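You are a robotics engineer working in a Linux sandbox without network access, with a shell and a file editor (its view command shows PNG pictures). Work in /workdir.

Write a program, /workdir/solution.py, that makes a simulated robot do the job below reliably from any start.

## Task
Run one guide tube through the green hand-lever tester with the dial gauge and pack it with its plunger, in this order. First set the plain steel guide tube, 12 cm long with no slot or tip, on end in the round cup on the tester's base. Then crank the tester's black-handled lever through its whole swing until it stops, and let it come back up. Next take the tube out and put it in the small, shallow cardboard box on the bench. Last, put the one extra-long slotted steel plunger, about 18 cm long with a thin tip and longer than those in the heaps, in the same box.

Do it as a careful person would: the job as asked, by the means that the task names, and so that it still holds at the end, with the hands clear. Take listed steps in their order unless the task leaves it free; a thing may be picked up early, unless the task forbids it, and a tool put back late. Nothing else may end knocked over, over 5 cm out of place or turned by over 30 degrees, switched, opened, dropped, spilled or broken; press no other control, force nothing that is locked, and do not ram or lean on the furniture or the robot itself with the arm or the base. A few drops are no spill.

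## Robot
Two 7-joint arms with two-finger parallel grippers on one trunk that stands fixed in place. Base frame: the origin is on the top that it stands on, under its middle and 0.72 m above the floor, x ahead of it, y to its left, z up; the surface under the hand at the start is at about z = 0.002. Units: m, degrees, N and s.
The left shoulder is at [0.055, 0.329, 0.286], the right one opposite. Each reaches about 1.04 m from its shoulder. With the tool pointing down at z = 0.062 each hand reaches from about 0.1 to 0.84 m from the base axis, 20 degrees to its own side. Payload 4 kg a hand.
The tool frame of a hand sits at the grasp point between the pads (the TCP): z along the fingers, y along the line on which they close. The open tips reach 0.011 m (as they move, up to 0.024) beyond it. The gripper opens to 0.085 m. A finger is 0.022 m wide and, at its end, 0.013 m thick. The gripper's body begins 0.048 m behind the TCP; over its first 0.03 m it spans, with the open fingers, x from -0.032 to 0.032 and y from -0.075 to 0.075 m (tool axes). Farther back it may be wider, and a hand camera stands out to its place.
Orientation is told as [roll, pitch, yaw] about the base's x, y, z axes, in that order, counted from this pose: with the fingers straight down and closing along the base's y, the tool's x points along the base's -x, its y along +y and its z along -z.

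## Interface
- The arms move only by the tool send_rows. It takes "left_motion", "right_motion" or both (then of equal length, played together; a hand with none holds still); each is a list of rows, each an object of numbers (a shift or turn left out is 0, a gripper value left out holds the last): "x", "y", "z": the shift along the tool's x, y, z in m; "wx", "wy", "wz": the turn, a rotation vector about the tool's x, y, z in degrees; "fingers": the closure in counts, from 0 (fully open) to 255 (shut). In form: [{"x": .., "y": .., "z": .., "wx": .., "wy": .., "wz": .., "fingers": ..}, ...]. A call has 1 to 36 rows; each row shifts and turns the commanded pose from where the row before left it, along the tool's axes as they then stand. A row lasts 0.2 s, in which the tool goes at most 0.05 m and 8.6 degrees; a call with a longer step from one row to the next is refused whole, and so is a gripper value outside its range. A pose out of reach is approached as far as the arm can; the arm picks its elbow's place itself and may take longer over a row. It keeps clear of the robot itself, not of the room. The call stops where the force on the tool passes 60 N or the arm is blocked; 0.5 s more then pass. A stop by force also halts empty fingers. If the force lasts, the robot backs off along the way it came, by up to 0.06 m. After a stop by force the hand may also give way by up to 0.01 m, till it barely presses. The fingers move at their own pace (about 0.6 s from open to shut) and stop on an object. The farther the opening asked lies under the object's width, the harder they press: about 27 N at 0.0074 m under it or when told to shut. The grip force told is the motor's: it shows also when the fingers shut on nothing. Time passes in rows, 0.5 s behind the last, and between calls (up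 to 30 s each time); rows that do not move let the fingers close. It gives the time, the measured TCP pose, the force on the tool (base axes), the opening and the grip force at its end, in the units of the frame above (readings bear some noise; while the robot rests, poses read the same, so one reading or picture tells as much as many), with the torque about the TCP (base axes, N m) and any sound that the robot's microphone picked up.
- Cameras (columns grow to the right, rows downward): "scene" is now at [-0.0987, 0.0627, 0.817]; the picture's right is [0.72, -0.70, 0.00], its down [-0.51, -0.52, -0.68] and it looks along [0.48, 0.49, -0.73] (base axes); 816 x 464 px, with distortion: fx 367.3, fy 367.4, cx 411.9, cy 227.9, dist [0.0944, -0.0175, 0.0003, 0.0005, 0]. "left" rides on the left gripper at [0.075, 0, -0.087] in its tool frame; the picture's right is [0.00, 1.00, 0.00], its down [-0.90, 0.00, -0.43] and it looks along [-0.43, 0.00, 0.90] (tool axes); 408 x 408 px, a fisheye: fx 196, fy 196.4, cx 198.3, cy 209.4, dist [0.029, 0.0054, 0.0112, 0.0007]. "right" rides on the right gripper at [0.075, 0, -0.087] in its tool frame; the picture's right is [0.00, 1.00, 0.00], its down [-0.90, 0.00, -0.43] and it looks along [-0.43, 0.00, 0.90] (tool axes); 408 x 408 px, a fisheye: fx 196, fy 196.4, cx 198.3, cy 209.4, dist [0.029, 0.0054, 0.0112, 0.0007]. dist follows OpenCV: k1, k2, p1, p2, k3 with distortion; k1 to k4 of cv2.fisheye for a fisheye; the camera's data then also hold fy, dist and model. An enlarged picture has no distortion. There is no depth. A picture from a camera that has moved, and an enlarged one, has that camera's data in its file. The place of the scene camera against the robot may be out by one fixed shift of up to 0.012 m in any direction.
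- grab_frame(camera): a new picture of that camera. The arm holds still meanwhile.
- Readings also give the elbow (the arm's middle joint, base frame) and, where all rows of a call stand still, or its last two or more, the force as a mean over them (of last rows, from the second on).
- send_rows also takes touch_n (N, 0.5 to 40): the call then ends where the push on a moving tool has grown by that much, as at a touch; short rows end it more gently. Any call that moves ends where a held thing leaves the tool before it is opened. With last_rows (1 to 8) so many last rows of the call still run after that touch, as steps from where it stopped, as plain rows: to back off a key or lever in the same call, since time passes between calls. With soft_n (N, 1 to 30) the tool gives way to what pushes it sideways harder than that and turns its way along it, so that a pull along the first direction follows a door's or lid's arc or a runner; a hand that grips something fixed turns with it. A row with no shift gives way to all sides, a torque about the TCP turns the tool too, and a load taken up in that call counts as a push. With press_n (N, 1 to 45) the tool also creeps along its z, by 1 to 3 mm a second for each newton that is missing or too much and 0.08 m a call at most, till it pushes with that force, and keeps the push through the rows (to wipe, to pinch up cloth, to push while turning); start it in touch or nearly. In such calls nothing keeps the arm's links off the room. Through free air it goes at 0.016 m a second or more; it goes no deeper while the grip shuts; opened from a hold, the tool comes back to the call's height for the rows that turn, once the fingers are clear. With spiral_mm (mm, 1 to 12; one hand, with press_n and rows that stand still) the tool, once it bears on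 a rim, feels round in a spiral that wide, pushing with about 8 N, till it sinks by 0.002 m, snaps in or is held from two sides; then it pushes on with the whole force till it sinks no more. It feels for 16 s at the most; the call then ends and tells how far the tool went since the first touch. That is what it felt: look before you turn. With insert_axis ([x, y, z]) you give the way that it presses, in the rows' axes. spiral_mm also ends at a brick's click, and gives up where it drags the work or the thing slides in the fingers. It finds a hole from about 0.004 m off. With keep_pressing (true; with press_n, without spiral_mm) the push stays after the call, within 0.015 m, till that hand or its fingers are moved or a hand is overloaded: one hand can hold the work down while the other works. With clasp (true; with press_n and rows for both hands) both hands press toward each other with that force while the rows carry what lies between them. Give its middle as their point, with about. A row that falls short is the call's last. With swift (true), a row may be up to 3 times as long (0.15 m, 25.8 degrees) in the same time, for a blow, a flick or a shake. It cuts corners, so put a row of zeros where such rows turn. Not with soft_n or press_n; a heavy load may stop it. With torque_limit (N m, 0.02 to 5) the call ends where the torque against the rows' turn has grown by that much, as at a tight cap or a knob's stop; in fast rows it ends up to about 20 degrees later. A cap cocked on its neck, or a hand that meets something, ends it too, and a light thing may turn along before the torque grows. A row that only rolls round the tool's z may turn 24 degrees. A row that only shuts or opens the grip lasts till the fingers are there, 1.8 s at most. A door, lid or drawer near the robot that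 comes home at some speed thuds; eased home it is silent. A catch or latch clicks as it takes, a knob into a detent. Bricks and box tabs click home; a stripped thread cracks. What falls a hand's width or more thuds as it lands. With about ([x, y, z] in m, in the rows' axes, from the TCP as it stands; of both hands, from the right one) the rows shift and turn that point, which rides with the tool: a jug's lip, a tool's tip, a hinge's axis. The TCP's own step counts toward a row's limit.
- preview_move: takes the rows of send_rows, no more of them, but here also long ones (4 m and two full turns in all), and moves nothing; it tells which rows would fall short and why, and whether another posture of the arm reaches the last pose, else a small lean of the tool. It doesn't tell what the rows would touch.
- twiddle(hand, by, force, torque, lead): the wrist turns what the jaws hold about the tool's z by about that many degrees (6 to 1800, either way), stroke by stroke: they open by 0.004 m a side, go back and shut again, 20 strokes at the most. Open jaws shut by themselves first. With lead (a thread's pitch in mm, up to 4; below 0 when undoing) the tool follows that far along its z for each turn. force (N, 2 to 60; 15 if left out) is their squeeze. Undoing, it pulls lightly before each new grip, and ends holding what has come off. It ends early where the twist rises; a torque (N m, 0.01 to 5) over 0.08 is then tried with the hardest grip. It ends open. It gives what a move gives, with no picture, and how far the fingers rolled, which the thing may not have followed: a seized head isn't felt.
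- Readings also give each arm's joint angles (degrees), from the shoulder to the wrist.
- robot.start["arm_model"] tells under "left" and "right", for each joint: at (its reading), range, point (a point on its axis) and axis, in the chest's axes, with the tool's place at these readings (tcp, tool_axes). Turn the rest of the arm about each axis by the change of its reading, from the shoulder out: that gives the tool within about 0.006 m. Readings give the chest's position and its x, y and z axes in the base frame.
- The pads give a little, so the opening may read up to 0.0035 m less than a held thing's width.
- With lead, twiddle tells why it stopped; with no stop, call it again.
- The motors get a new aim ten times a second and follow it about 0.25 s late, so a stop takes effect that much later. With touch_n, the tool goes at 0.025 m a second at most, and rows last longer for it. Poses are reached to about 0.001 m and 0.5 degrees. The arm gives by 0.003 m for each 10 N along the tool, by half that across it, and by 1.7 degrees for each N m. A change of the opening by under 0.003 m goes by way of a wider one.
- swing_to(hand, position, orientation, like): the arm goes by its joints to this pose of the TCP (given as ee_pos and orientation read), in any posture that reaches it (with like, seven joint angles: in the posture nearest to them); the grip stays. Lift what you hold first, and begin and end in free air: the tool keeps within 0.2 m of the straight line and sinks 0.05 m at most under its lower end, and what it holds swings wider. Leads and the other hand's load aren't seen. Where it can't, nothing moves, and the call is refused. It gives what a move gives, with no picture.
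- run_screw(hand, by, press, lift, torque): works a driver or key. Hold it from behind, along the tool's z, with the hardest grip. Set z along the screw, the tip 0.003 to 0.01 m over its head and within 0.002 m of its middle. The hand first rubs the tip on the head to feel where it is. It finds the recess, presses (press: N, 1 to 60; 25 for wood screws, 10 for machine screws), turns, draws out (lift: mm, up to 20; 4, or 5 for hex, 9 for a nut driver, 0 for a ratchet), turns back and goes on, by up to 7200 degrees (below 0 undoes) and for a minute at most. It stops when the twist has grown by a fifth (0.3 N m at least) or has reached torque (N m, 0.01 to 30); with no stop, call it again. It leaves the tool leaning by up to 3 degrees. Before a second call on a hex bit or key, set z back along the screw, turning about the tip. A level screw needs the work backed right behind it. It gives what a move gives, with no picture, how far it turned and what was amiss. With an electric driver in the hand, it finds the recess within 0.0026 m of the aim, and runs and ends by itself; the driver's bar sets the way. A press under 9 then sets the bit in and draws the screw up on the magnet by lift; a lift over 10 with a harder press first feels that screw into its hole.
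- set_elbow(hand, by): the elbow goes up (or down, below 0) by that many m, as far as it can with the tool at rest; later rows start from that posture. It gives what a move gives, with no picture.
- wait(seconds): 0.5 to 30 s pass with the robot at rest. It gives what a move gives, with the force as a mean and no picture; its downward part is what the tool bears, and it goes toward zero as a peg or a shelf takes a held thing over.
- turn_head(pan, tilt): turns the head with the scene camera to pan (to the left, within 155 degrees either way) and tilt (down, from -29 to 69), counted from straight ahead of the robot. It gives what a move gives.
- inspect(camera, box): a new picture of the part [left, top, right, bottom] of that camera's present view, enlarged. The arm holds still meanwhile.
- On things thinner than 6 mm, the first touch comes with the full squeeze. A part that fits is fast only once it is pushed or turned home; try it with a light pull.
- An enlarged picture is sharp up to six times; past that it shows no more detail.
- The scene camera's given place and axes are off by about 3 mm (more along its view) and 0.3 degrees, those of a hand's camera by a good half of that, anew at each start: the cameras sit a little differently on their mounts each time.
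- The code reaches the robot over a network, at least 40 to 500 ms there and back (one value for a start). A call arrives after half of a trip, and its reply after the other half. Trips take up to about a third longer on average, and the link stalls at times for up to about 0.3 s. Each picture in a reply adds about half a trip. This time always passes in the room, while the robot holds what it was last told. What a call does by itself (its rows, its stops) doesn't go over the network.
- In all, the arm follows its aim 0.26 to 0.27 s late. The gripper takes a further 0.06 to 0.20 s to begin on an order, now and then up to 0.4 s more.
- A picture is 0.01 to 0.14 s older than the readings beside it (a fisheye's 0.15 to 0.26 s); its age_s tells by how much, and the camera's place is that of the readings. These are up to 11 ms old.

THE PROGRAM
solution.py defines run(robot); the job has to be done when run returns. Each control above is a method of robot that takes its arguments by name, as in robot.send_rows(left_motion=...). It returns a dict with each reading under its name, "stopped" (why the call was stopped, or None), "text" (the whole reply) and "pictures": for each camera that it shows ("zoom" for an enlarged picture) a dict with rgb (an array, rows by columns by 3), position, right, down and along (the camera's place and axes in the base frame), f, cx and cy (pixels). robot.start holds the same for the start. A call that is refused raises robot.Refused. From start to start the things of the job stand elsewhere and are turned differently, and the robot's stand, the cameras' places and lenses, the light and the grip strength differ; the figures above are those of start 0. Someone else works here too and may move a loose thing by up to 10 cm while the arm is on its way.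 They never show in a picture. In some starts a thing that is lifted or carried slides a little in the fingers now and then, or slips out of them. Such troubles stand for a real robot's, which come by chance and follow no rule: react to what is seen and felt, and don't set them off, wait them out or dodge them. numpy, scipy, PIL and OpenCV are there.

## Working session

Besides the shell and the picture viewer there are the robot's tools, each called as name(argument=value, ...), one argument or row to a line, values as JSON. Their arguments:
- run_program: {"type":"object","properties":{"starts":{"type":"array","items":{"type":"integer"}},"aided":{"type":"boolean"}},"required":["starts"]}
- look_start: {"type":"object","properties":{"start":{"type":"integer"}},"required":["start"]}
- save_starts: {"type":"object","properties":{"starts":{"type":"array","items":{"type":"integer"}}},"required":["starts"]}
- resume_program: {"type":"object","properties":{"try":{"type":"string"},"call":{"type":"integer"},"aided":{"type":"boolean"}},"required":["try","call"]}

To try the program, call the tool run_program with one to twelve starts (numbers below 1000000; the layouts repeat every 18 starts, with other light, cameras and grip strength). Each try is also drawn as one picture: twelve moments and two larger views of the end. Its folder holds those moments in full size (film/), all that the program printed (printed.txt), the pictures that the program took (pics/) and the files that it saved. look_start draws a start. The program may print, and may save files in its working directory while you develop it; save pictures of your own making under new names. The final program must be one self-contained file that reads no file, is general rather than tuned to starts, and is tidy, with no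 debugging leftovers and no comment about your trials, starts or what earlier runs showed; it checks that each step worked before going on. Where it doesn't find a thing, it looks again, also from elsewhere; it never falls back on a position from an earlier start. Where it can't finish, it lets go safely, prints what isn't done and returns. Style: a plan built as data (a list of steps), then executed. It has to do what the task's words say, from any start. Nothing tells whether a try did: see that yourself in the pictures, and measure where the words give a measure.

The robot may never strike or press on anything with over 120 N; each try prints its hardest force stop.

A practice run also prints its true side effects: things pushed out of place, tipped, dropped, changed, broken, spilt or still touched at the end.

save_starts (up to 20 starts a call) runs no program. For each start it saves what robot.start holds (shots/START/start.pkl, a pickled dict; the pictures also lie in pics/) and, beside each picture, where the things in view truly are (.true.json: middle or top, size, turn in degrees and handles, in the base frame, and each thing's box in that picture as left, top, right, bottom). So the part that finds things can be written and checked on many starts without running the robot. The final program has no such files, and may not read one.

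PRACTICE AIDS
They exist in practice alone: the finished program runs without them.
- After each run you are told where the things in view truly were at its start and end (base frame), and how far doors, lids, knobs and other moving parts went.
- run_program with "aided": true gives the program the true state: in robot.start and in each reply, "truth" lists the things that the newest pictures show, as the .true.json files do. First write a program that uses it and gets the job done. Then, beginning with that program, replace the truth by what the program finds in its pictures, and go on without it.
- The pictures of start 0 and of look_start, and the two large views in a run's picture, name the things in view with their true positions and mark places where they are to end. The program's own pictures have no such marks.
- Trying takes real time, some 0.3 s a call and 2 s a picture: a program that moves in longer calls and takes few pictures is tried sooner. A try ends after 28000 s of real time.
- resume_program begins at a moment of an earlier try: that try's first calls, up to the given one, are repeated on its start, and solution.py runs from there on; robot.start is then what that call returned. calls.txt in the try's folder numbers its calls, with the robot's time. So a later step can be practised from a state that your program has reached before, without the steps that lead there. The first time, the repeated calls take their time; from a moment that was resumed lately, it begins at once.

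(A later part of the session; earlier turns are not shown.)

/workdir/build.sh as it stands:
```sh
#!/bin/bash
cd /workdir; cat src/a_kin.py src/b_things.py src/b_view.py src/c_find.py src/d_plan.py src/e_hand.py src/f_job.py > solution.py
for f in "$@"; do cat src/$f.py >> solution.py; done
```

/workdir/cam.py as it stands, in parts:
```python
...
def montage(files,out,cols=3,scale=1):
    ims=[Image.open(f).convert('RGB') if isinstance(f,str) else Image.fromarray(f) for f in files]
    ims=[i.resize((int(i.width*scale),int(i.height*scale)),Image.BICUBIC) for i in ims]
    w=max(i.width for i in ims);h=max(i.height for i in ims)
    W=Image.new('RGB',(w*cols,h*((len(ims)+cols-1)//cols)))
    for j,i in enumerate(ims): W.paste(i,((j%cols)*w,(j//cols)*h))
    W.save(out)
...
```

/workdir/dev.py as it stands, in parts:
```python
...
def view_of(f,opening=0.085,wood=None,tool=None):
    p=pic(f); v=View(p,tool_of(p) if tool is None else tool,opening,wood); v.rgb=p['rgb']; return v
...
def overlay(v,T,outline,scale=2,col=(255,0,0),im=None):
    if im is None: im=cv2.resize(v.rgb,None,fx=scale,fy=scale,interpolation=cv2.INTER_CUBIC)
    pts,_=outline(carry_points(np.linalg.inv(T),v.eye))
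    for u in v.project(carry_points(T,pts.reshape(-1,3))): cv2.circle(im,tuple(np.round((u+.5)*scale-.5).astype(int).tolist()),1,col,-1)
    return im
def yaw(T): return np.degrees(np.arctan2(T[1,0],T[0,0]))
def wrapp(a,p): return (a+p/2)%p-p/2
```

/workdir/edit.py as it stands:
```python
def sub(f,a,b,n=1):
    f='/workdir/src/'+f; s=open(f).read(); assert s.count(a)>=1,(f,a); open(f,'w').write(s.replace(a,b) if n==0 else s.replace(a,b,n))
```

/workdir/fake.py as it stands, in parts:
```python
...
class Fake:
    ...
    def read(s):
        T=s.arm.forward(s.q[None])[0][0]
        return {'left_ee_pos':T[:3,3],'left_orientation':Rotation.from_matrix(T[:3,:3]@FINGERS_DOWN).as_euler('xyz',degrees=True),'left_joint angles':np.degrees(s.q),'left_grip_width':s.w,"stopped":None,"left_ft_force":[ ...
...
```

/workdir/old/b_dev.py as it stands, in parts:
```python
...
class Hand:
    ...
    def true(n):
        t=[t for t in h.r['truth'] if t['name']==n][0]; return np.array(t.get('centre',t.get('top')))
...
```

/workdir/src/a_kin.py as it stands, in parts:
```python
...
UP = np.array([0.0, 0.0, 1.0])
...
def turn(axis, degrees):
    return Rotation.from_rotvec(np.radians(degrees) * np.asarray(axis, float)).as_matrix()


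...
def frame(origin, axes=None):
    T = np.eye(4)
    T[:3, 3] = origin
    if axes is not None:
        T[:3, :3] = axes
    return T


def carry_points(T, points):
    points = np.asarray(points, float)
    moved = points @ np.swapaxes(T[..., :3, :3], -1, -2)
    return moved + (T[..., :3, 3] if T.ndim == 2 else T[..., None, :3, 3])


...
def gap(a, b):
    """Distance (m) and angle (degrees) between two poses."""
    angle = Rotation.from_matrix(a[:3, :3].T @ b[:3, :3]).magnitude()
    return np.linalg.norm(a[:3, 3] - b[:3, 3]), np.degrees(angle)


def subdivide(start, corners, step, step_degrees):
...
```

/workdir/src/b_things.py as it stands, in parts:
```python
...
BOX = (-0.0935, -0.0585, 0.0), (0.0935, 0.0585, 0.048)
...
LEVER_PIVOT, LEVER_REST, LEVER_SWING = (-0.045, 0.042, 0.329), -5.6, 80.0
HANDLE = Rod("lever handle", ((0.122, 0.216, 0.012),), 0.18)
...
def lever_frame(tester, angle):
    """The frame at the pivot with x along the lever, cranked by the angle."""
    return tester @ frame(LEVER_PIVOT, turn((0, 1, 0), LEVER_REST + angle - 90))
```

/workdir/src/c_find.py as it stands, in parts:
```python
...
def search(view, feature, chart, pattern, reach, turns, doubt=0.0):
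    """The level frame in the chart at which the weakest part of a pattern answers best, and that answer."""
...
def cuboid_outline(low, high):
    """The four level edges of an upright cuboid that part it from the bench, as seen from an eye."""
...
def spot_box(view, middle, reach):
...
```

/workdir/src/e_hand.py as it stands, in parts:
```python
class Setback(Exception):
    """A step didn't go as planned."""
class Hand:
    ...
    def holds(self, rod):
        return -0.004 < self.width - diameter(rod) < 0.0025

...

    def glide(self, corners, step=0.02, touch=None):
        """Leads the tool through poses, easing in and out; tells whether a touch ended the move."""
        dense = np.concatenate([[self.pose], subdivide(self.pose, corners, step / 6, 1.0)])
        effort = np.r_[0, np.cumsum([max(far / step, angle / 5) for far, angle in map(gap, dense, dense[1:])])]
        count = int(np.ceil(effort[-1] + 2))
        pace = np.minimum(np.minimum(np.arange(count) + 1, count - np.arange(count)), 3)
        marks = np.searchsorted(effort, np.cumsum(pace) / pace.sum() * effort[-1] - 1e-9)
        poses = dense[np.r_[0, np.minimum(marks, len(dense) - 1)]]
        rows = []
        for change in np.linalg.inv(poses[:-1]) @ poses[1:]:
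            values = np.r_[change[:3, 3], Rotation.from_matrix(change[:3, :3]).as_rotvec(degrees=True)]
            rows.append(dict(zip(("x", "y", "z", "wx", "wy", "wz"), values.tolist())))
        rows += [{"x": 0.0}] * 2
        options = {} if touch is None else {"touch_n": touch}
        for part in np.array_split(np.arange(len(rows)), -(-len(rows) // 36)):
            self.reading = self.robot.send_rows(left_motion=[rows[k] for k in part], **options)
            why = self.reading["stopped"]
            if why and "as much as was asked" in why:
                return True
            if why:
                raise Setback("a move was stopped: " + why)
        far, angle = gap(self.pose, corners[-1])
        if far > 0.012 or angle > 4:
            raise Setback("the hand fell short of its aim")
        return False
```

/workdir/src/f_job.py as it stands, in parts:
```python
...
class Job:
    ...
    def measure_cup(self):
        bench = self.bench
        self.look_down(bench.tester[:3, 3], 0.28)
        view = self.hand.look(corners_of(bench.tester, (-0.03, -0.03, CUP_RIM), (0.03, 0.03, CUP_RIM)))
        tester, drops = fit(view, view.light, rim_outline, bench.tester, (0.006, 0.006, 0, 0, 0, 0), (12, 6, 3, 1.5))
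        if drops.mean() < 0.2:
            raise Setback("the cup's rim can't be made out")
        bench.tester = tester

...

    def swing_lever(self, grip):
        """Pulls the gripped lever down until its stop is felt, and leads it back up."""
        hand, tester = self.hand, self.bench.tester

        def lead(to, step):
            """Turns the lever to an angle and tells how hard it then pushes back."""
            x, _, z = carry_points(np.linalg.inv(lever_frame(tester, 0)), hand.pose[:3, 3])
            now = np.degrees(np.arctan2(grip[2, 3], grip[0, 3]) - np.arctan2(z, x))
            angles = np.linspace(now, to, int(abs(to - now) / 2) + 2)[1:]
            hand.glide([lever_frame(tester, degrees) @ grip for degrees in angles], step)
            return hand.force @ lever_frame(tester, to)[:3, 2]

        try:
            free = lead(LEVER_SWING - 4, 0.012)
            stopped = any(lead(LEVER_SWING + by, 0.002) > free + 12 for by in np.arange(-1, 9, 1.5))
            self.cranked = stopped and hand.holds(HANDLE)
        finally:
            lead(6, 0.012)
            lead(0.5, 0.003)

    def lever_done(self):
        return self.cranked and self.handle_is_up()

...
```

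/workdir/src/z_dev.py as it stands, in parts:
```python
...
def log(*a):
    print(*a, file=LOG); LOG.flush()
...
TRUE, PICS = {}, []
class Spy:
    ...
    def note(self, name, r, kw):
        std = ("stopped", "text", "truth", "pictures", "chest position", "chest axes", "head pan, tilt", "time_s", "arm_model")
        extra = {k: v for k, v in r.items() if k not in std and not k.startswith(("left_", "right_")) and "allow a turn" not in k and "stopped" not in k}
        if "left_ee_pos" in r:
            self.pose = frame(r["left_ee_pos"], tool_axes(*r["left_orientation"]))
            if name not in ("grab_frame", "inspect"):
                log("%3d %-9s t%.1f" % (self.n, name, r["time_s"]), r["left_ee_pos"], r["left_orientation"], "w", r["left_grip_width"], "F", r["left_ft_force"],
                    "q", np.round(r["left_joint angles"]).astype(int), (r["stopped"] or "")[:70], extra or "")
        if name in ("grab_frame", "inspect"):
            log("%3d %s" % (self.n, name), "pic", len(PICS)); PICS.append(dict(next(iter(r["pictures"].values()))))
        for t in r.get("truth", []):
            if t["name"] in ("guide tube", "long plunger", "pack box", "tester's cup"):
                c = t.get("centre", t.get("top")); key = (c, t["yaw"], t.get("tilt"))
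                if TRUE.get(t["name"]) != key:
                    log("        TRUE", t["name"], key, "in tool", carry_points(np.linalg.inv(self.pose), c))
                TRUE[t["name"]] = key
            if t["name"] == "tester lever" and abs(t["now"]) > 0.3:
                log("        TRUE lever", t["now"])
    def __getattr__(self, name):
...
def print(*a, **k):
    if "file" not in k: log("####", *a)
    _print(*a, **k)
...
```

run_program(
  starts=[1,3,4,6,7,8,13,14],
  aided=true,
)

```text
start 1: the program ran to its end; ended at 591 s after 237 calls; force stops 0; side effects: none; picture: runs/011_start1/film.png
truly, at the start (base frame, m): guide tube middle [0.341, 0.31, 0.007], turned 90.0 degrees; tester's cup top [0.36, 0.635, 0.039], turned 90.0 degrees; tester lever middle [0.303, 0.677, 0.445], turned to -0.0 degrees (shut 0.0, open 80.0); pack box top [0.654, 0.417, 0.004], turned -88.0 degrees; long plunger middle [0.23, 0.343, 0.01], turned -90.0 degrees; tester ram middle [0.36, 0.635, 0.334], slid to -0.0 (shut 0.0, open 0.06); slotted plunger middle [0.393, -0.326, 0.019], turned 73.0 degrees; slotted plunger middle [0.391, -0.233, 0.029], turned -85.0 degrees; slotted plunger middle [0.409, -0.445, 0.04], turned 60.0 degrees; slotted plunger middle [0.381, -0.373, 0.011], turned -55.0 degrees; small striker middle [0.454, -0.275, 0.025], turned -49.0 degrees; wide chrome muzzle middle [0.409, -0.512, 0.053], turned 156.0 degrees; slotted plunger middle [0.298, -0.303, 0.011], turned 135.0 degrees; small striker middle [0.299, -0.369, 0.008], turned -94.0 degrees; small striker middle [0.519, -0.372, 0.042], turned -109.0 degrees; slotted plunger middle [0.346, -0.274, 0.011], turned -19.0 degrees
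truly, at the end (base frame, m): guide tube middle [0.639, 0.449, 0.011], turned 148.0 degrees; tester lever middle [0.303, 0.677, 0.445], turned to -0.0 degrees (shut 0.0, open 80.0); pack box top [0.654, 0.417, 0.004], turned -88.0 degrees; long plunger middle [0.33, 0.388, 0.01], turned -72.0 degrees; small packing box middle [0.654, 0.417, 0.025], turned -88.0 degrees; oily rag middle [0.64, 0.618, 0.001]; punch plunger middle [0.604, 0.203, 0.014], slid to -0.0 (shut 0.0, open 0.018); spring punch middle [0.678, 0.201, 0.014], turned 89.0 degrees; punch plunger middle [0.619, 0.171, 0.014], slid to -0.0 (shut 0.0, open 0.018); spring punch middle [0.693, 0.173, 0.014], turned 91.0 degrees; tester ram middle [0.36, 0.635, 0.334], slid to 0.0 (shut 0.0, open 0.06); punch plunger middle [0.609, 0.14, 0.014], slid to -0.0 (shut 0.0, open 0.018); spring punch middle [0.682, 0.144, 0.014], turned 93.0 degrees; slotted plunger middle [0.393, -0.326, 0.019], turned 73.0 degrees; slotted plunger middle [0.391, -0.233, 0.029], turned -85.0 degrees; slotted plunger middle [0.409, -0.445, 0.04], turned 60.0 degrees
truly, parts that move: tester lever turns from 0 (shut) to 80 (open) degrees: -0 at the start, -0 to 80 on the way, -0 at the end; tester ram slides from 0 (shut) to 60 (open) mm: -0 at the start, -0 to 58 on the way, 0 at the end; tester platen slides from 0 (shut) to 6 (open) mm: -0 at the start, -0 to 0.2 on the way, -0 at the end; punch plunger slides from 0 (shut) to 18 (open) mm: -0 at the start, -0 to -0 on the way, -0 at the end
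Done: find the tester and its cup
Done: set the guide tube on end in the cup
crank the lever to its stop and let it come back up: the hand fell short of its aim
Done: crank the lever to its stop and let it come back up
Done: put the guide tube in the box
put the long plunger in the box: the box isn't where it was
put the long plunger in the box: the box isn't where it was
put the long plunger in the box: the box isn't where it was
put the long plunger in the box: the box isn't where it was
put the long plunger in the box: the box isn't where it was
Not done: put the long plunger in the box

start 3: the program ran to its end; ended at 303 s after 116 calls; force stops 0; side effects: none; picture: runs/011_start3/film.png
truly, at the start (base frame, m): guide tube middle [0.291, 0.26, 0.007], turned 90.0 degrees; tester's cup top [0.31, 0.585, 0.039], turned 90.0 degrees; tester lever middle [0.253, 0.627, 0.445], turned to -0.0 degrees (shut 0.0, open 80.0); pack box top [0.611, 0.28, 0.004], turned -17.0 degrees; long plunger middle [0.18, 0.293, 0.01], turned -90.0 degrees; tester ram middle [0.31, 0.585, 0.334], slid to -0.0 (shut 0.0, open 0.06); slotted plunger middle [0.341, -0.283, 0.029], turned -85.0 degrees; small striker middle [0.404, -0.325, 0.025], turned -49.0 degrees; slotted plunger middle [0.343, -0.376, 0.019], turned 73.0 degrees; small striker middle [0.469, -0.422, 0.042], turned -109.0 degrees; slotted plunger middle [0.289, -0.245, 0.023], turned 93.0 degrees; slotted plunger middle [0.338, -0.272, 0.014], turned -3.0 degrees; small striker middle [0.406, -0.341, 0.008], turned -119.0 degrees; thin tube middle [0.351, -0.331, 0.008], turned 72.0 degrees; slotted plunger middle [0.331, -0.423, 0.011], turned -55.0 degrees; slotted plunger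 middle [0.333, -0.291, 0.011], turned -98.0 degrees
truly, at the end (base frame, m): guide tube middle [0.586, 0.304, 0.011], turned -75.0 degrees; tester lever middle [0.253, 0.627, 0.445], turned to -0.0 degrees (shut 0.0, open 80.0); pack box top [0.613, 0.279, 0.004], turned -17.0 degrees; long plunger middle [0.615, 0.278, 0.014], turned 74.0 degrees; small packing box middle [0.613, 0.279, 0.025], turned -17.0 degrees; punch plunger middle [0.554, 0.153, 0.014], slid to -0.0 (shut 0.0, open 0.018); spring punch middle [0.628, 0.151, 0.014], turned 89.0 degrees; punch plunger middle [0.569, 0.121, 0.014], slid to -0.0 (shut 0.0, open 0.018); spring punch middle [0.643, 0.123, 0.014], turned 91.0 degrees; punch plunger middle [0.559, 0.09, 0.014], slid to -0.0 (shut 0.0, open 0.018); spring punch middle [0.632, 0.094, 0.014], turned 93.0 degrees; spring punch middle [0.522, 0.013, 0.014], turned 92.0 degrees; clear bag middle [0.618, 0.011, 0.011]; slotted plunger middle [0.41, 0.047, 0.026], turned 80.0 degrees; slotted plunger middle [0.405, 0.058, 0.011], turned 73.0 degrees; punch plunger middle [0.449, 0.01, 0.014], slid to -0.0 (shut 0.0, open 0.018)
truly, parts that move: tester lever turns from 0 (shut) to 80 (open) degrees: -0 at the start, -0 to 80 on the way, -0 at the end; tester ram slides from 0 (shut) to 60 (open) mm: -0 at the start, -0 to 58 on the way, 0 at the end; tester platen slides from 0 (shut) to 6 (open) mm: -0 at the start, -0 to 0.2 on the way, -0 at the end; punch plunger slides from 0 (shut) to 18 (open) mm: -0 at the start, -0 to -0 on the way, -0 at the end
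Done: find the tester and its cup
Done: set the guide tube on end in the cup
Done: crank the lever to its stop and let it come back up
Done: put the guide tube in the box
Done: put the long plunger in the box

start 4: the program ran to its end; ended at 316 s after 112 calls; force stops 0; side effects: none; picture: runs/011_start4/film.png
truly, at the start (base frame, m): guide tube middle [0.341, 0.21, 0.007], turned 90.0 degrees; tester's cup top [0.36, 0.535, 0.039], turned 90.0 degrees; tester lever middle [0.303, 0.577, 0.445], turned to -0.0 degrees (shut 0.0, open 80.0); pack box top [0.667, 0.327, 0.004], turned -61.0 degrees; long plunger middle [0.23, 0.243, 0.01], turned -90.0 degrees; tester ram middle [0.36, 0.535, 0.334], slid to -0.0 (shut 0.0, open 0.06); slotted plunger middle [0.391, -0.333, 0.029], turned -85.0 degrees; slotted plunger middle [0.339, -0.295, 0.023], turned 93.0 degrees; slotted plunger middle [0.291, -0.266, 0.024], turned 178.0 degrees; slotted plunger middle [0.443, -0.258, 0.022], turned 70.0 degrees; slotted plunger middle [0.388, -0.322, 0.014], turned -3.0 degrees; slotted plunger middle [0.383, -0.341, 0.011], turned -98.0 degrees; slotted plunger middle [0.357, -0.308, 0.011], turned 93.0 degrees; slotted plunger middle [0.393, -0.426, 0.019], turned 73.0 degrees; slotted plunger middle [0.405, -0.264, 0.017], turned 59.0 degrees; slotted plunger middle [0.342, -0.25, 0.027], turned 75.0 degrees
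truly, at the end (base frame, m): guide tube middle [0.663, 0.36, 0.011], turned 63.0 degrees; tester's cup top [0.36, 0.535, 0.039], turned 90.0 degrees; tester lever middle [0.303, 0.577, 0.445], turned to -0.0 degrees (shut 0.0, open 80.0); pack box top [0.665, 0.325, 0.004], turned -61.0 degrees; long plunger middle [0.666, 0.326, 0.014], turned -127.0 degrees; small packing box middle [0.665, 0.325, 0.025], turned -61.0 degrees; oily rag middle [0.64, 0.518, 0.001]; punch plunger middle [0.604, 0.103, 0.014], slid to -0.0 (shut 0.0, open 0.018); spring punch middle [0.678, 0.101, 0.014], turned 89.0 degrees; punch plunger middle [0.619, 0.071, 0.014], slid to -0.0 (shut 0.0, open 0.018); spring punch middle [0.693, 0.073, 0.014], turned 91.0 degrees; slotted plunger middle [0.391, -0.333, 0.029], turned -85.0 degrees; slotted plunger middle [0.339, -0.295, 0.023], turned 93.0 degrees; spring punch middle [0.682, 0.044, 0.014], turned 93.0 degrees; punch plunger middle [0.609, 0.04, 0.014], slid to -0.0 (shut 0.0, open 0.018); tester platen middle [0.36, 0.535, 0.041], slid to -0.0 (shut 0.0, open 0.006)
truly, parts that move: tester lever turns from 0 (shut) to 80 (open) degrees: -0 at the start, -0 to 80 on the way, -0 at the end; tester ram slides from 0 (shut) to 60 (open) mm: -0 at the start, -0 to 58 on the way, 0 at the end; tester platen slides from 0 (shut) to 6 (open) mm: -0 at the start, -0 to 0.2 on the way, -0 at the end; punch plunger slides from 0 (shut) to 18 (open) mm: -0 at the start, -0 to -0 on the way, -0 at the end
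Done: find the tester and its cup
Done: set the guide tube on end in the cup
Done: crank the lever to its stop and let it come back up
Done: put the guide tube in the box
Done: put the long plunger in the box

start 6: the program ran to its end; ended at 322 s after 114 calls; force stops 0; side effects: none; picture: runs/011_start6/film.png
truly, at the start (base frame, m): guide tube middle [0.291, 0.26, 0.007], turned 90.0 degrees; tester's cup top [0.31, 0.585, 0.039], turned 90.0 degrees; tester lever middle [0.253, 0.627, 0.445], turned to -0.0 degrees (shut 0.0, open 80.0); pack box top [0.596, 0.339, 0.004], turned 98.0 degrees; long plunger middle [0.18, 0.293, 0.01], turned -90.0 degrees; tester ram middle [0.31, 0.585, 0.334], slid to -0.0 (shut 0.0, open 0.06); slotted plunger middle [0.341, -0.283, 0.029], turned -85.0 degrees; small striker middle [0.404, -0.325, 0.025], turned -49.0 degrees; slotted plunger middle [0.343, -0.376, 0.019], turned 73.0 degrees; small striker middle [0.469, -0.422, 0.042], turned -109.0 degrees; slotted plunger middle [0.289, -0.245, 0.023], turned 93.0 degrees; slotted plunger middle [0.338, -0.272, 0.014], turned -3.0 degrees; small striker middle [0.406, -0.341, 0.008], turned -119.0 degrees; thin tube middle [0.351, -0.331, 0.008], turned 72.0 degrees; slotted plunger middle [0.331, -0.423, 0.011], turned -55.0 degrees; slotted plunger middle [0.333, -0.291, 0.011], turned -98.0 degrees
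truly, at the end (base frame, m): guide tube middle [0.609, 0.373, 0.011], turned -138.0 degrees; tester's cup top [0.31, 0.585, 0.039], turned 90.0 degrees; tester lever middle [0.253, 0.627, 0.445], turned to -0.0 degrees (shut 0.0, open 80.0); pack box top [0.599, 0.339, 0.004], turned 99.0 degrees; long plunger middle [0.596, 0.34, 0.014], turned -133.0 degrees; small packing box middle [0.599, 0.339, 0.025], turned 99.0 degrees; spring punch middle [0.628, 0.151, 0.014], turned 89.0 degrees; punch plunger middle [0.554, 0.153, 0.014], slid to -0.0 (shut 0.0, open 0.018); punch plunger middle [0.569, 0.121, 0.014], slid to -0.0 (shut 0.0, open 0.018); spring punch middle [0.643, 0.123, 0.014], turned 91.0 degrees; spring punch middle [0.632, 0.094, 0.014], turned 93.0 degrees; punch plunger middle [0.559, 0.09, 0.014], slid to -0.0 (shut 0.0, open 0.018); oily rag middle [0.59, 0.568, 0.001]; clear bag middle [0.618, 0.011, 0.011]; spring punch middle [0.522, 0.013, 0.014], turned 92.0 degrees; slotted plunger middle [0.341, -0.283, 0.029], turned -85.0 degrees
truly, parts that move: tester lever turns from 0 (shut) to 80 (open) degrees: -0 at the start, -0 to 80 on the way, -0 at the end; tester ram slides from 0 (shut) to 60 (open) mm: -0 at the start, -0 to 58 on the way, 0 at the end; tester platen slides from 0 (shut) to 6 (open) mm: -0 at the start, -0 to 0.2 on the way, -0 at the end; punch plunger slides from 0 (shut) to 18 (open) mm: -0 at the start, -0 to -0 on the way, -0 at the end
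Done: find the tester and its cup
Done: set the guide tube on end in the cup
Done: crank the lever to its stop and let it come back up
Done: put the guide tube in the box
Done: put the long plunger in the box

start 7: the program ran to its end; ended at 293 s after 107 calls; force stops 0; side effects: none; picture: runs/011_start7/film.png
truly, at the start (base frame, m): guide tube middle [0.341, 0.21, 0.007], turned 90.0 degrees; tester's cup top [0.36, 0.535, 0.039], turned 90.0 degrees; pack box top [0.652, 0.318, 0.004], turned -22.0 degrees; long plunger middle [0.23, 0.243, 0.01], turned -90.0 degrees; tester ram middle [0.36, 0.535, 0.334], slid to -0.0 (shut 0.0, open 0.06); slotted plunger middle [0.391, -0.333, 0.029], turned -85.0 degrees; slotted plunger middle [0.339, -0.295, 0.023], turned 93.0 degrees; slotted plunger middle [0.291, -0.266, 0.024], turned 178.0 degrees; slotted plunger middle [0.443, -0.258, 0.022], turned 70.0 degrees; slotted plunger middle [0.388, -0.322, 0.014], turned -3.0 degrees; slotted plunger middle [0.383, -0.341, 0.011], turned -98.0 degrees; slotted plunger middle [0.357, -0.308, 0.011], turned 93.0 degrees; slotted plunger middle [0.393, -0.426, 0.019], turned 73.0 degrees; slotted plunger middle [0.405, -0.264, 0.017], turned 59.0 degrees; slotted plunger middle [0.342, -0.25, 0.027], turned 75.0 degrees; slotted plunger middle [0.346, -0.374, 0.011], turned -19.0 degrees
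truly, at the end (base frame, m): guide tube middle [0.628, 0.342, 0.011], turned 101.0 degrees; tester's cup top [0.36, 0.535, 0.039], turned 90.0 degrees; tester lever middle [0.303, 0.577, 0.445], turned to -0.0 degrees (shut 0.0, open 80.0); pack box top [0.652, 0.318, 0.004], turned -22.0 degrees; long plunger middle [0.655, 0.317, 0.014], turned 41.0 degrees; small packing box middle [0.652, 0.318, 0.025], turned -22.0 degrees; oily rag middle [0.64, 0.518, 0.001]; punch plunger middle [0.604, 0.103, 0.014], slid to -0.0 (shut 0.0, open 0.018); spring punch middle [0.678, 0.101, 0.014], turned 89.0 degrees; punch plunger middle [0.619, 0.071, 0.014], slid to -0.0 (shut 0.0, open 0.018); spring punch middle [0.693, 0.073, 0.014], turned 91.0 degrees; punch plunger middle [0.609, 0.04, 0.014], slid to -0.0 (shut 0.0, open 0.018); spring punch middle [0.682, 0.044, 0.014], turned 93.0 degrees; slotted plunger middle [0.391, -0.333, 0.029], turned -85.0 degrees; slotted plunger middle [0.339, -0.295, 0.023], turned 93.0 degrees; tester platen middle [0.36, 0.535, 0.041], slid to -0.0 (shut 0.0, open 0.006)
truly, parts that move: tester ram slides from 0 (shut) to 60 (open) mm: -0 at the start, -0 to 58 on the way, 0 at the end; tester platen slides from 0 (shut) to 6 (open) mm: -0 at the start, -0 to 0.3 on the way, -0 at the end; punch plunger slides from 0 (shut) to 18 (open) mm: -0 at the start, -0 to -0 on the way, -0 at the end; tester lever turns from 0 (shut) to 80 (open) degrees: -0 at the start, -0 to 80 on the way, -0 at the end
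Done: find the tester and its cup
Done: set the guide tube on end in the cup
Done: crank the lever to its stop and let it come back up
Done: put the guide tube in the box
Done: put the long plunger in the box

start 8: the program ran to its end; ended at 636 s after 257 calls; force stops 0; side effects: none; picture: runs/011_start8/film.png
truly, at the start (base frame, m): guide tube middle [0.291, 0.26, 0.007], turned 90.0 degrees; tester's cup top [0.31, 0.585, 0.039], turned 90.0 degrees; tester lever middle [0.253, 0.627, 0.445], turned to -0.0 degrees (shut 0.0, open 80.0); pack box top [0.57, 0.429, 0.004], turned 11.0 degrees; long plunger middle [0.18, 0.293, 0.01], turned -90.0 degrees; tester ram middle [0.31, 0.585, 0.334], slid to -0.0 (shut 0.0, open 0.06); slotted plunger middle [0.341, -0.283, 0.029], turned -85.0 degrees; small striker middle [0.404, -0.325, 0.025], turned -49.0 degrees; slotted plunger middle [0.343, -0.376, 0.019], turned 73.0 degrees; small striker middle [0.469, -0.422, 0.042], turned -109.0 degrees; slotted plunger middle [0.289, -0.245, 0.023], turned 93.0 degrees; slotted plunger middle [0.338, -0.272, 0.014], turned -3.0 degrees; small striker middle [0.406, -0.341, 0.008], turned -119.0 degrees; thin tube middle [0.351, -0.331, 0.008], turned 72.0 degrees; slotted plunger middle [0.331, -0.423, 0.011], turned -55.0 degrees; slotted plunger middle [0.333, -0.291, 0.011], turned -98.0 degrees
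truly, at the end (base frame, m): guide tube middle [0.54, 0.407, 0.011], turned -112.0 degrees; tester's cup top [0.31, 0.585, 0.039], turned 90.0 degrees; tester lever middle [0.253, 0.627, 0.445], turned to -0.0 degrees (shut 0.0, open 80.0); pack box top [0.57, 0.429, 0.004], turned 11.0 degrees; long plunger middle [0.598, 0.269, 0.01], turned 28.0 degrees; small packing box middle [0.57, 0.429, 0.025], turned 11.0 degrees; oily rag middle [0.59, 0.568, 0.001]; punch plunger middle [0.554, 0.153, 0.014], slid to -0.0 (shut 0.0, open 0.018); tester platen middle [0.31, 0.585, 0.041], slid to -0.0 (shut 0.0, open 0.006); spring punch middle [0.628, 0.151, 0.014], turned 89.0 degrees; punch plunger middle [0.569, 0.121, 0.014], slid to -0.0 (shut 0.0, open 0.018); spring punch middle [0.643, 0.123, 0.014], turned 91.0 degrees; slotted plunger middle [0.341, -0.283, 0.029], turned -85.0 degrees; small striker middle [0.404, -0.325, 0.025], turned -49.0 degrees; punch plunger middle [0.559, 0.09, 0.014], slid to -0.0 (shut 0.0, open 0.018); slotted plunger middle [0.343, -0.376, 0.019], turned 73.0 degrees
truly, parts that move: tester lever turns from 0 (shut) to 80 (open) degrees: -0 at the start, -0 to 80 on the way, -0 at the end; tester ram slides from 0 (shut) to 60 (open) mm: -0 at the start, -0 to -0 on the way, -0 at the end; tester platen slides from 0 (shut) to 6 (open) mm: -0 at the start, -0 to 0.2 on the way, -0 at the end; punch plunger slides from 0 (shut) to 18 (open) mm: -0 at the start, -0 to -0 on the way, -0 at the end
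Done: find the tester and its cup
Done: set the guide tube on end in the cup
Done: crank the lever to its stop and let it come back up
Done: put the guide tube in the box
put the long plunger in the box: the box isn't where it was
put the long plunger in the box: the box isn't where it was
put the long plunger in the box: the box isn't where it was
put the long plunger in the box: the box isn't where it was
put the long plunger in the box: the box isn't where it was
Not done: put the long plunger in the box

start 13: the program ran to its end; ended at 306 s after 110 calls; force stops 0; side effects: none; picture: runs/011_start13/film.png
truly, at the start (base frame, m): guide tube middle [0.341, 0.26, 0.007], turned 90.0 degrees; tester's cup top [0.36, 0.585, 0.039], turned 90.0 degrees; tester lever middle [0.303, 0.627, 0.445], turned to -0.0 degrees (shut 0.0, open 80.0); pack box top [0.625, 0.356, 0.004], turned -140.0 degrees; long plunger middle [0.23, 0.293, 0.01], turned -90.0 degrees; tester ram middle [0.36, 0.585, 0.334], slid to -0.0 (shut 0.0, open 0.06); slotted plunger middle [0.391, -0.283, 0.029], turned -85.0 degrees; slotted plunger middle [0.393, -0.376, 0.019], turned 73.0 degrees; slotted plunger middle [0.339, -0.245, 0.023], turned 93.0 degrees; small striker middle [0.454, -0.325, 0.025], turned -49.0 degrees; slotted plunger middle [0.383, -0.291, 0.011], turned -98.0 degrees; slotted plunger middle [0.346, -0.324, 0.011], turned -19.0 degrees; thin tube middle [0.401, -0.331, 0.008], turned 72.0 degrees; slotted plunger middle [0.388, -0.272, 0.014], turned -3.0 degrees; slotted plunger middle [0.298, -0.353, 0.011], turned 135.0 degrees; slotted plunger middle [0.381, -0.423, 0.011], turned -55.0 degrees
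truly, at the end (base frame, m): guide tube middle [0.658, 0.365, 0.011], turned -16.0 degrees; tester lever middle [0.303, 0.627, 0.445], turned to -0.0 degrees (shut 0.0, open 80.0); pack box top [0.626, 0.355, 0.004], turned -139.0 degrees; long plunger middle [0.63, 0.357, 0.014], turned 164.0 degrees; small packing box middle [0.626, 0.355, 0.025], turned -139.0 degrees; punch plunger middle [0.604, 0.153, 0.014], slid to -0.0 (shut 0.0, open 0.018); spring punch middle [0.678, 0.151, 0.014], turned 89.0 degrees; oily rag middle [0.64, 0.568, 0.001]; punch plunger middle [0.619, 0.121, 0.014], slid to -0.0 (shut 0.0, open 0.018); spring punch middle [0.693, 0.123, 0.014], turned 91.0 degrees; punch plunger middle [0.609, 0.09, 0.014], slid to -0.0 (shut 0.0, open 0.018); spring punch middle [0.682, 0.094, 0.014], turned 93.0 degrees; tester platen middle [0.36, 0.585, 0.041], slid to -0.0 (shut 0.0, open 0.006); slotted plunger middle [0.391, -0.283, 0.029], turned -85.0 degrees; slotted plunger middle [0.393, -0.376, 0.019], turned 73.0 degrees; slotted plunger middle [0.339, -0.245, 0.023], turned 93.0 degrees
truly, parts that move: tester lever turns from 0 (shut) to 80 (open) degrees: -0 at the start, -0 to 80 on the way, -0 at the end; tester ram slides from 0 (shut) to 60 (open) mm: -0 at the start, -0 to 58 on the way, 0 at the end; tester platen slides from 0 (shut) to 6 (open) mm: -0 at the start, -0 to 0.2 on the way, -0 at the end; punch plunger slides from 0 (shut) to 18 (open) mm: -0 at the start, -0 to -0 on the way, -0 at the end
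Done: find the tester and its cup
Done: set the guide tube on end in the cup
crank the lever to its stop and let it come back up: the hand fell short of its aim
Done: crank the lever to its stop and let it come back up
Done: put the guide tube in the box
Done: put the long plunger in the box

start 14: the program ran to its end; ended at 618 s after 240 calls; force stops 0; side effects: none; picture: runs/011_start14/film.png
truly, at the start (base frame, m): guide tube middle [0.291, 0.31, 0.007], turned 90.0 degrees; tester's cup top [0.31, 0.635, 0.039], turned 90.0 degrees; tester lever middle [0.253, 0.677, 0.445], turned to -0.0 degrees (shut 0.0, open 80.0); pack box top [0.615, 0.446, 0.004], turned 54.0 degrees; long plunger middle [0.18, 0.343, 0.01], turned -90.0 degrees; tester ram middle [0.31, 0.635, 0.334], slid to -0.0 (shut 0.0, open 0.06); small striker middle [0.469, -0.372, 0.042], turned -109.0 degrees; small striker middle [0.404, -0.275, 0.025], turned -49.0 degrees; slotted plunger middle [0.359, -0.445, 0.04], turned 60.0 degrees; slotted plunger middle [0.341, -0.233, 0.029], turned -85.0 degrees; slotted plunger middle [0.343, -0.326, 0.019], turned 73.0 degrees; slotted plunger middle [0.331, -0.373, 0.011], turned -55.0 degrees; wide chrome muzzle middle [0.359, -0.512, 0.053], turned 156.0 degrees; small striker middle [0.406, -0.291, 0.008], turned -119.0 degrees; thin tube middle [0.351, -0.281, 0.008], turned 72.0 degrees; slotted plunger middle [0.455, -0.454, 0.027], turned -155.0 degrees
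truly, at the end (base frame, m): guide tube middle [0.641, 0.463, 0.011], turned 176.0 degrees; tester lever middle [0.253, 0.677, 0.445], turned to -0.0 degrees (shut 0.0, open 80.0); pack box top [0.616, 0.446, 0.004], turned 54.0 degrees; long plunger middle [0.33, 0.361, 0.01], turned -19.0 degrees; small packing box middle [0.616, 0.446, 0.025], turned 54.0 degrees; oily rag middle [0.59, 0.618, 0.001]; punch plunger middle [0.554, 0.203, 0.014], slid to -0.0 (shut 0.0, open 0.018); spring punch middle [0.628, 0.201, 0.014], turned 89.0 degrees; tester ram middle [0.31, 0.635, 0.334], slid to 0.0 (shut 0.0, open 0.06); punch plunger middle [0.569, 0.171, 0.014], slid to -0.0 (shut 0.0, open 0.018); spring punch middle [0.643, 0.173, 0.014], turned 91.0 degrees; small striker middle [0.469, -0.372, 0.042], turned -109.0 degrees; small striker middle [0.404, -0.275, 0.025], turned -48.0 degrees; slotted plunger middle [0.359, -0.445, 0.04], turned 60.0 degrees; slotted plunger middle [0.341, -0.233, 0.029], turned -85.0 degrees; slotted plunger middle [0.343, -0.326, 0.019], turned 73.0 degrees
truly, parts that move: tester lever turns from 0 (shut) to 80 (open) degrees: -0 at the start, -0 to 80 on the way, -0 at the end; tester ram slides from 0 (shut) to 60 (open) mm: -0 at the start, -0 to 58 on the way, 0 at the end; tester platen slides from 0 (shut) to 6 (open) mm: -0 at the start, -0 to 0.2 on the way, -0 at the end; punch plunger slides from 0 (shut) to 18 (open) mm: -0 at the start, -0 to -0 on the way, -0 at the end
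Done: find the tester and its cup
Done: set the guide tube on end in the cup
Done: crank the lever to its stop and let it come back up
Done: put the guide tube in the box
put the long plunger in the box: the box isn't where it was
put the long plunger in the box: the box isn't where it was
put the long plunger in the box: the box isn't where it was
put the long plunger in the box: the box isn't where it was
put the long plunger in the box: the box isn't where it was
Not done: put the long plunger in the box
```

```bash
cd /workdir; cat > sm.py <<'EOF'
import sys,glob,re,numpy as np
for f in sorted(glob.glob('runs/%s_start*/log.txt'%sys.argv[1]),key=lambda f:int(f.split('start')[1].split('/')[0])):
    L=open(f).read().split('\n'); T='\n'.join(L); out=f.split('/')[1][4:]
    m=re.search(r"TRUE tester's cup \(\[([\d.]+), ([\d.]+)",T); e=re.search(r"inspect.*\n.*fit \(\[([\d.]+) ([\d.]+) .*?\] (\[.*\])\)",T)
    if m and e: out+=' cup %+.0f %+.0f (%.2f)'%((float(e[1])-float(m[1]))*1e3,(float(e[2])-float(m[2]))*1e3,np.mean(eval(e[3])))
    out+=' prom '+' '.join('%.2f'%float(x) for x in re.findall(r'prominence [a-z ]+ ([-\d.]+)',T))
    out+=' lower '+' '.join('%.0f'%(1e3*float(x)) for x in re.findall(r'> lower ([-\d.]+)',T)[:8])
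    out+=' lever '+' '.join(x for x in re.findall(r'TRUE lever ([\d.]+)',T) if float(x)>78)
    out+=' thud %d'%T.count('thud')
    print(out)
EOF
python3 sm.py 011; for s in 1 13; do grep -B9 "fell short" runs/011_start$s/log.txt | grep -v TRUE | sed 's/send_rows/rows/; s/  */ /g' | cut -c1-260; done;  grep -h -B3 "box isn't" runs/011_start{1,8,14}/log.txt | grep -v "####\|^--" | cut -c1-110 | awk 'NR<4||(NR>15&&NR<19)||(NR>30&&NR<34)'
```

```text
start1 cup +1 -3 (0.32) prom 1.00 1.12 1.05 1.00 lower 0 4 -1 -1 -1 1 -1 lever 79.3 80.0 80.0 thud 1
start3 cup +0 -2 (0.36) prom 1.00 0.87 1.05 1.00 lower -1 4 16 lever 78.8 80.0 80.0 thud 1
start4 cup +1 -1 (0.38) prom 0.86 0.74 0.90 0.98 lower -1 4 11 lever 79.5 80.0 80.0 thud 1
start6 cup +1 -0 (0.40) prom 1.00 0.88 0.87 1.00 lower 0 4 13 lever 79.0 80.0 80.0 thud 1
start7 cup +0 +0 (0.31) prom 0.95 0.83 0.74 1.00 lower -1 4 13 lever 79.2 80.0 80.0 thud 1
start8 cup -0 +1 (0.36) prom 1.00 0.91 1.00 1.00 lower -1 4 -1 0 0 0 -0 -1 lever 78.8 80.0 80.0 thud 1
start13 cup +1 +2 (0.43) prom 1.00 0.75 1.05 0.90 lower -1 4 13 lever 78.7 80.0 80.0 80.0 thud 1
start14 cup +0 +1 (0.45) prom 1.00 1.20 1.21 1.00 lower -1 4 6 3 0 2 -1 lever 79.1 80.0 80.0 thud 1
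 45 rows t131.6 [0.4871, 0.6776, 0.3773] [-71.4, 9.8, -161.2] w 0.0233 F [-8.9, 15.1, 2.1] q [-152 -57 -100 84 14 54 -3] 
 46 rows t134.0 [0.4871, 0.6774, 0.3772] [-71.8, 8.8, -160.8] w 0.0238 F [-12.5, 18.3, 15.6] q [-152 -58 -100 83 14 55 -2] 
 47 rows t139.4 [0.3331, 0.6767, 0.5075] [-12.3, 69.3, -118.5] w 0.0238 F [-5.5, 15.5, 5.6] q [-109 -32 -49 117 2 18 -22] 
 48 rows t141.6 [0.3321, 0.6767, 0.5068] [-13.6, 69.3, -119.7] w 0.07 F [-1.8, 1.1, 0.3] q [-109 -32 -49 117 2 18 -22] 
 49 rows t144.0 [0.3132, 0.5882, 0.5366] [-7.5, 69.1, -114.0] w 0.07 F [0.6, 0.6, 0.1] q [-94 -42 -37 115 0 34 -22] 
#### crank the lever to its stop and let it come back up: the hand fell short of its aim
 43 rows t133.1 [0.4882, 0.6324, 0.3744] [-57.3, 4.2, -162.5] w 0.0238 F [-11.6, -2.2, 7.0] q [ 0 29 10 82 53 83 -25] 
 44 rows t135.8 [0.4879, 0.633, 0.3741] [-57.8, 2.2, -162.2] w 0.0246 F [-18.3, -2.3, 21.4] q [ 0 30 10 81 53 84 -23] 
 45 rows t141.5 [0.3316, 0.6328, 0.5081] [-7.2, 69.4, -128.4] w 0.0242 F [-1.5, -2.4, 14.8] q [ -5 -26 10 124 75 46 -80] 
 46 rows t143.8 [0.3312, 0.6324, 0.5081] [-8.3, 69.4, -129.8] w 0.0708 F [-1.6, 0.5, -0.5] q [ -5 -26 10 125 75 46 -80] 
 47 rows t146.4 [0.2875, 0.5619, 0.5311] [-4.4, 68.8, -125.7] w 0.0708 F [-0.4, -0.1, 0.2] q [ -4 -34 -4 122 62 61 -74] 
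#### crank the lever to its stop and let it come back up: the hand fell short of its aim
      > bring_over ([[0.654, 0.416, 0.114, 63.168, 0.0], [0.654, 0.416, 0.034, 63.168, 0.0], [0.654, 0.416, 0.
 97 grab_frame pic 22
      > search ([0.6554 0.4255 0.0000 b96.0 p0.0] 0.31733522) 0.3s
      > bring_over ([[0.57, 0.426, 0.114, 163.181, 0.0], [0.57, 0.426, 0.034, 163.181, 0.0], [0.57, 0.426, 0.0
118 grab_frame pic 27
      > search ([0.5705 0.4272 0.0000 b12.0 p0.0] 0.33401686) 0.4s
      > bring_over ([[0.614, 0.445, 0.114, 25.774, 0.0], [0.614, 0.445, 0.034, 25.774, 0.0], [0.614, 0.445, 0.
 99 grab_frame pic 22
      > search ([0.6292 0.4484 0.0000 b54.0 p0.0] 0.3216375) 0.3s
```

```bash
cd /workdir; python3 - <<'EOF'
from edit import sub
sub('e_hand.py','''    def glide(self, corners, step=0.02, touch=None):
        """Leads the tool through poses, easing in and out; tells whether a touch ended the move."""
        dense = np.concatenate([[self.pose], subdivide(self.pose, corners, step / 6, 1.0)])
''','''    def glide(self, corners, step=0.02, touch=None):
        """Leads the tool through poses; tells whether a touch ended the move."""
        touched = self.play([self.pose, *corners], step, touch)
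        far, angle = gap(self.pose, corners[-1])
        if not touched and (far > 0.012 or angle > 4):
            raise Setback("the hand fell short of its aim")
        return touched

    def play(self, corners, step, touch=None):
        """Sends the rows that lead from the first pose through the others, easing in and out."""
        dense = np.concatenate([corners[:1], subdivide(corners[0], corners[1:], step / 6, 1.0)])
''')
sub('e_hand.py','''        far, angle = gap(self.pose, corners[-1])
        if far > 0.012 or angle > 4:
            raise Setback("the hand fell short of its aim")
        return False
''','''        return False
''')
s=open('src/f_job.py').read()
a=s.index('    def swing_lever(self'); b=s.index('    def lever_done')
s=s[:a]+'''    def swing_lever(self, grip):
        """Pulls the gripped lever down until its stop is felt, and leads it back up."""
        hand, tester = self.hand, self.bench.tester

        def lead(start, end, step):
            """Turns the lever and tells how hard it then pushes back."""
            angles = np.linspace(start, end, int(abs(end - start) / 2) + 2)
            hand.play([lever_frame(tester, angle) @ grip for angle in angles], step)
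            return hand.force @ lever_frame(tester, end)[:3, 2]

        angle = LEVER_SWING - 3
        free = push = lead(0, angle, 0.012)
        while angle < LEVER_SWING + 8 and (angle < LEVER_SWING or push < free + 10):
            push = lead(angle, angle + 1.5, 0.001)
            angle += 1.5
        self.cranked = push >= free + 10 and hand.holds(HANDLE)
        lead(angle, 5, 0.012)
        lead(5, 0.5, 0.003)

'''+s[b:]
open('src/f_job.py','w').write(s)
sub('f_job.py','drops.mean() < 0.2','drops.mean() < 0.15')
sub('z_dev.py','''if t["name"] == "tester lever" and abs(t["now"]) > 0.3:
                log("        TRUE lever", t["now"])''','''if t["name"] == "tester lever" and abs(t["now"]) > 0.3:
                log("        TRUE lever", t["now"], [u["now"] for u in r["truth"] if u["name"] == "tester ram"])''')
EOF
cat >> dev.py <<'EOF'
import re
def records(run):
    """one record per picture of a logged run"""
    files=[f for f in sorted(glob.glob(run+'/pics/*.png')) if '/000_' not in f]; true={}; out=[]; w=.085; last=''
    wood=view_of(run+'/pics/000_left').wood
    for l in open(run+'/log.txt'):
        m=re.match(r"\s+TRUE ([a-z' ]+) (\(.*\)) in tool",l)
        if m: true[m[1]]=eval(m[2])
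        m=re.search(r' w ([\d.]+) F',l)
        if m: w=float(m[1])
        m=re.match(r'\s*(\d+) (grab_frame|inspect) pic (\d+)',l)
        if m: out.append(dict(run=run,call=int(m[1]),kind=m[2],file=files[int(m[3])],w=w,true=dict(true),last=last,wood=wood,after=[]))
        if l.strip().startswith('>'):
            last=l.split()[1]
            if out: out[-1]['after'].append(l.strip())
    return out
def view_r(r): return view_of(r['file'],r['w'],r['wood'])
def box_of(r): c,y,_=r['true']['pack box']; return frame(np.array(c)*[1,1,0],turn(UP,y))
EOF
cat > t9.py <<'EOF'
from dev import *
import dev
A={}
def search2(*a,**k):
    r=search0(*a,**k); A['a']=r[1]; return r[0],1
def fit2(*a,**k):
    r=fit0(*a,**k); A['d']=r[1]; return r
search0,fit0=search,fit; dev.search=search2; dev.fit=fit2
ims=[]
for run in sorted(glob.glob('runs/%s_*'%sys.argv[1])):
    R=[r for r in records(run) if r['kind']=='grab_frame' and r['w']<.025]
    for r in R[:2]:
        v=view_r(r); b=box_of(r); p=dev.spot_box(v,b[:3,3],.2)
        print(run[-7:],r['w'],'%.2f'%A['a'],A['d'].round(2),None if p is None else ((carry_points(np.linalg.inv(b),p[:3,3])[:2]*1e3).round(1),round(wrapp(yaw(p)-yaw(b),180),1)))
        if r['w']>.017: ims.append(overlay(v,b if p is None else p,cuboid_outline(*BOX),1))
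montage(ims[:8],'/tmp/m.png',4)
EOF
python3 t9.py 011
```

```text
_start1 0.0137 0.50 [0.   0.34 0.21 0.44] (array([-0.5, -0.4]), np.float64(-1.3))
_start1 0.0205 0.32 [ 0.59 -0.    0.1   0.51] (array([ 1.8, -3. ]), np.float64(-0.8))
start13 0.0142 0.62 [0.15 0.33 0.62 0.19] (array([ 1.7, -1.5]), np.float64(0.6))
start13 0.0204 0.42 [0.6  0.05 0.69 0.19] (array([-2.3,  1.9]), np.float64(0.3))
start14 0.014 0.59 [0.24 0.27 0.59 0.32] (array([-2.4,  0.1]), np.float64(-0.3))
start14 0.0202 0.32 [0.64 0.04 0.25 0.53] (array([ 0.4, -1.9]), np.float64(-0.2))
_start3 0.0137 0.52 [0.17 0.73 0.24 0.44] (array([ 1.7, -0. ]), np.float64(-0.6))
_start3 0.0202 0.39 [0.05 0.64 0.13 0.65] (array([2. , 0.8]), np.float64(-0.5))
_start4 0.0142 0.64 [0.19 0.48 0.34 0.67] (array([ 1.3, -0.1]), np.float64(-0.0))
_start4 0.0142 0.61 [0.16 0.44 0.41 0.5 ] (array([1.1, 0.2]), np.float64(0.5))
_start6 0.0138 0.59 [0.2  0.26 0.49 0.4 ] (array([ 0.5, -0.4]), np.float64(-0.3))
_start6 0.0204 0.40 [0.63 0.04 0.53 0.32] (array([0.7, 0.8]), np.float64(-0.9))
_start7 0.014 0.62 [0.2  0.67 0.28 0.52] (array([1.2, 0.4]), np.float64(0.4))
_start7 0.0204 0.45 [0.24 0.55 0.11 0.64] (array([1. , 0.8]), np.float64(-0.1))
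_start8 0.0138 0.56 [0.67 0.07 0.57 0.19] (array([ 0.3, -1.6]), np.float64(0.2))
_start8 0.02 0.33 [0.43 0.05 0.13 0.29] (array([-0.1, -5.1]), np.float64(1.7))
```

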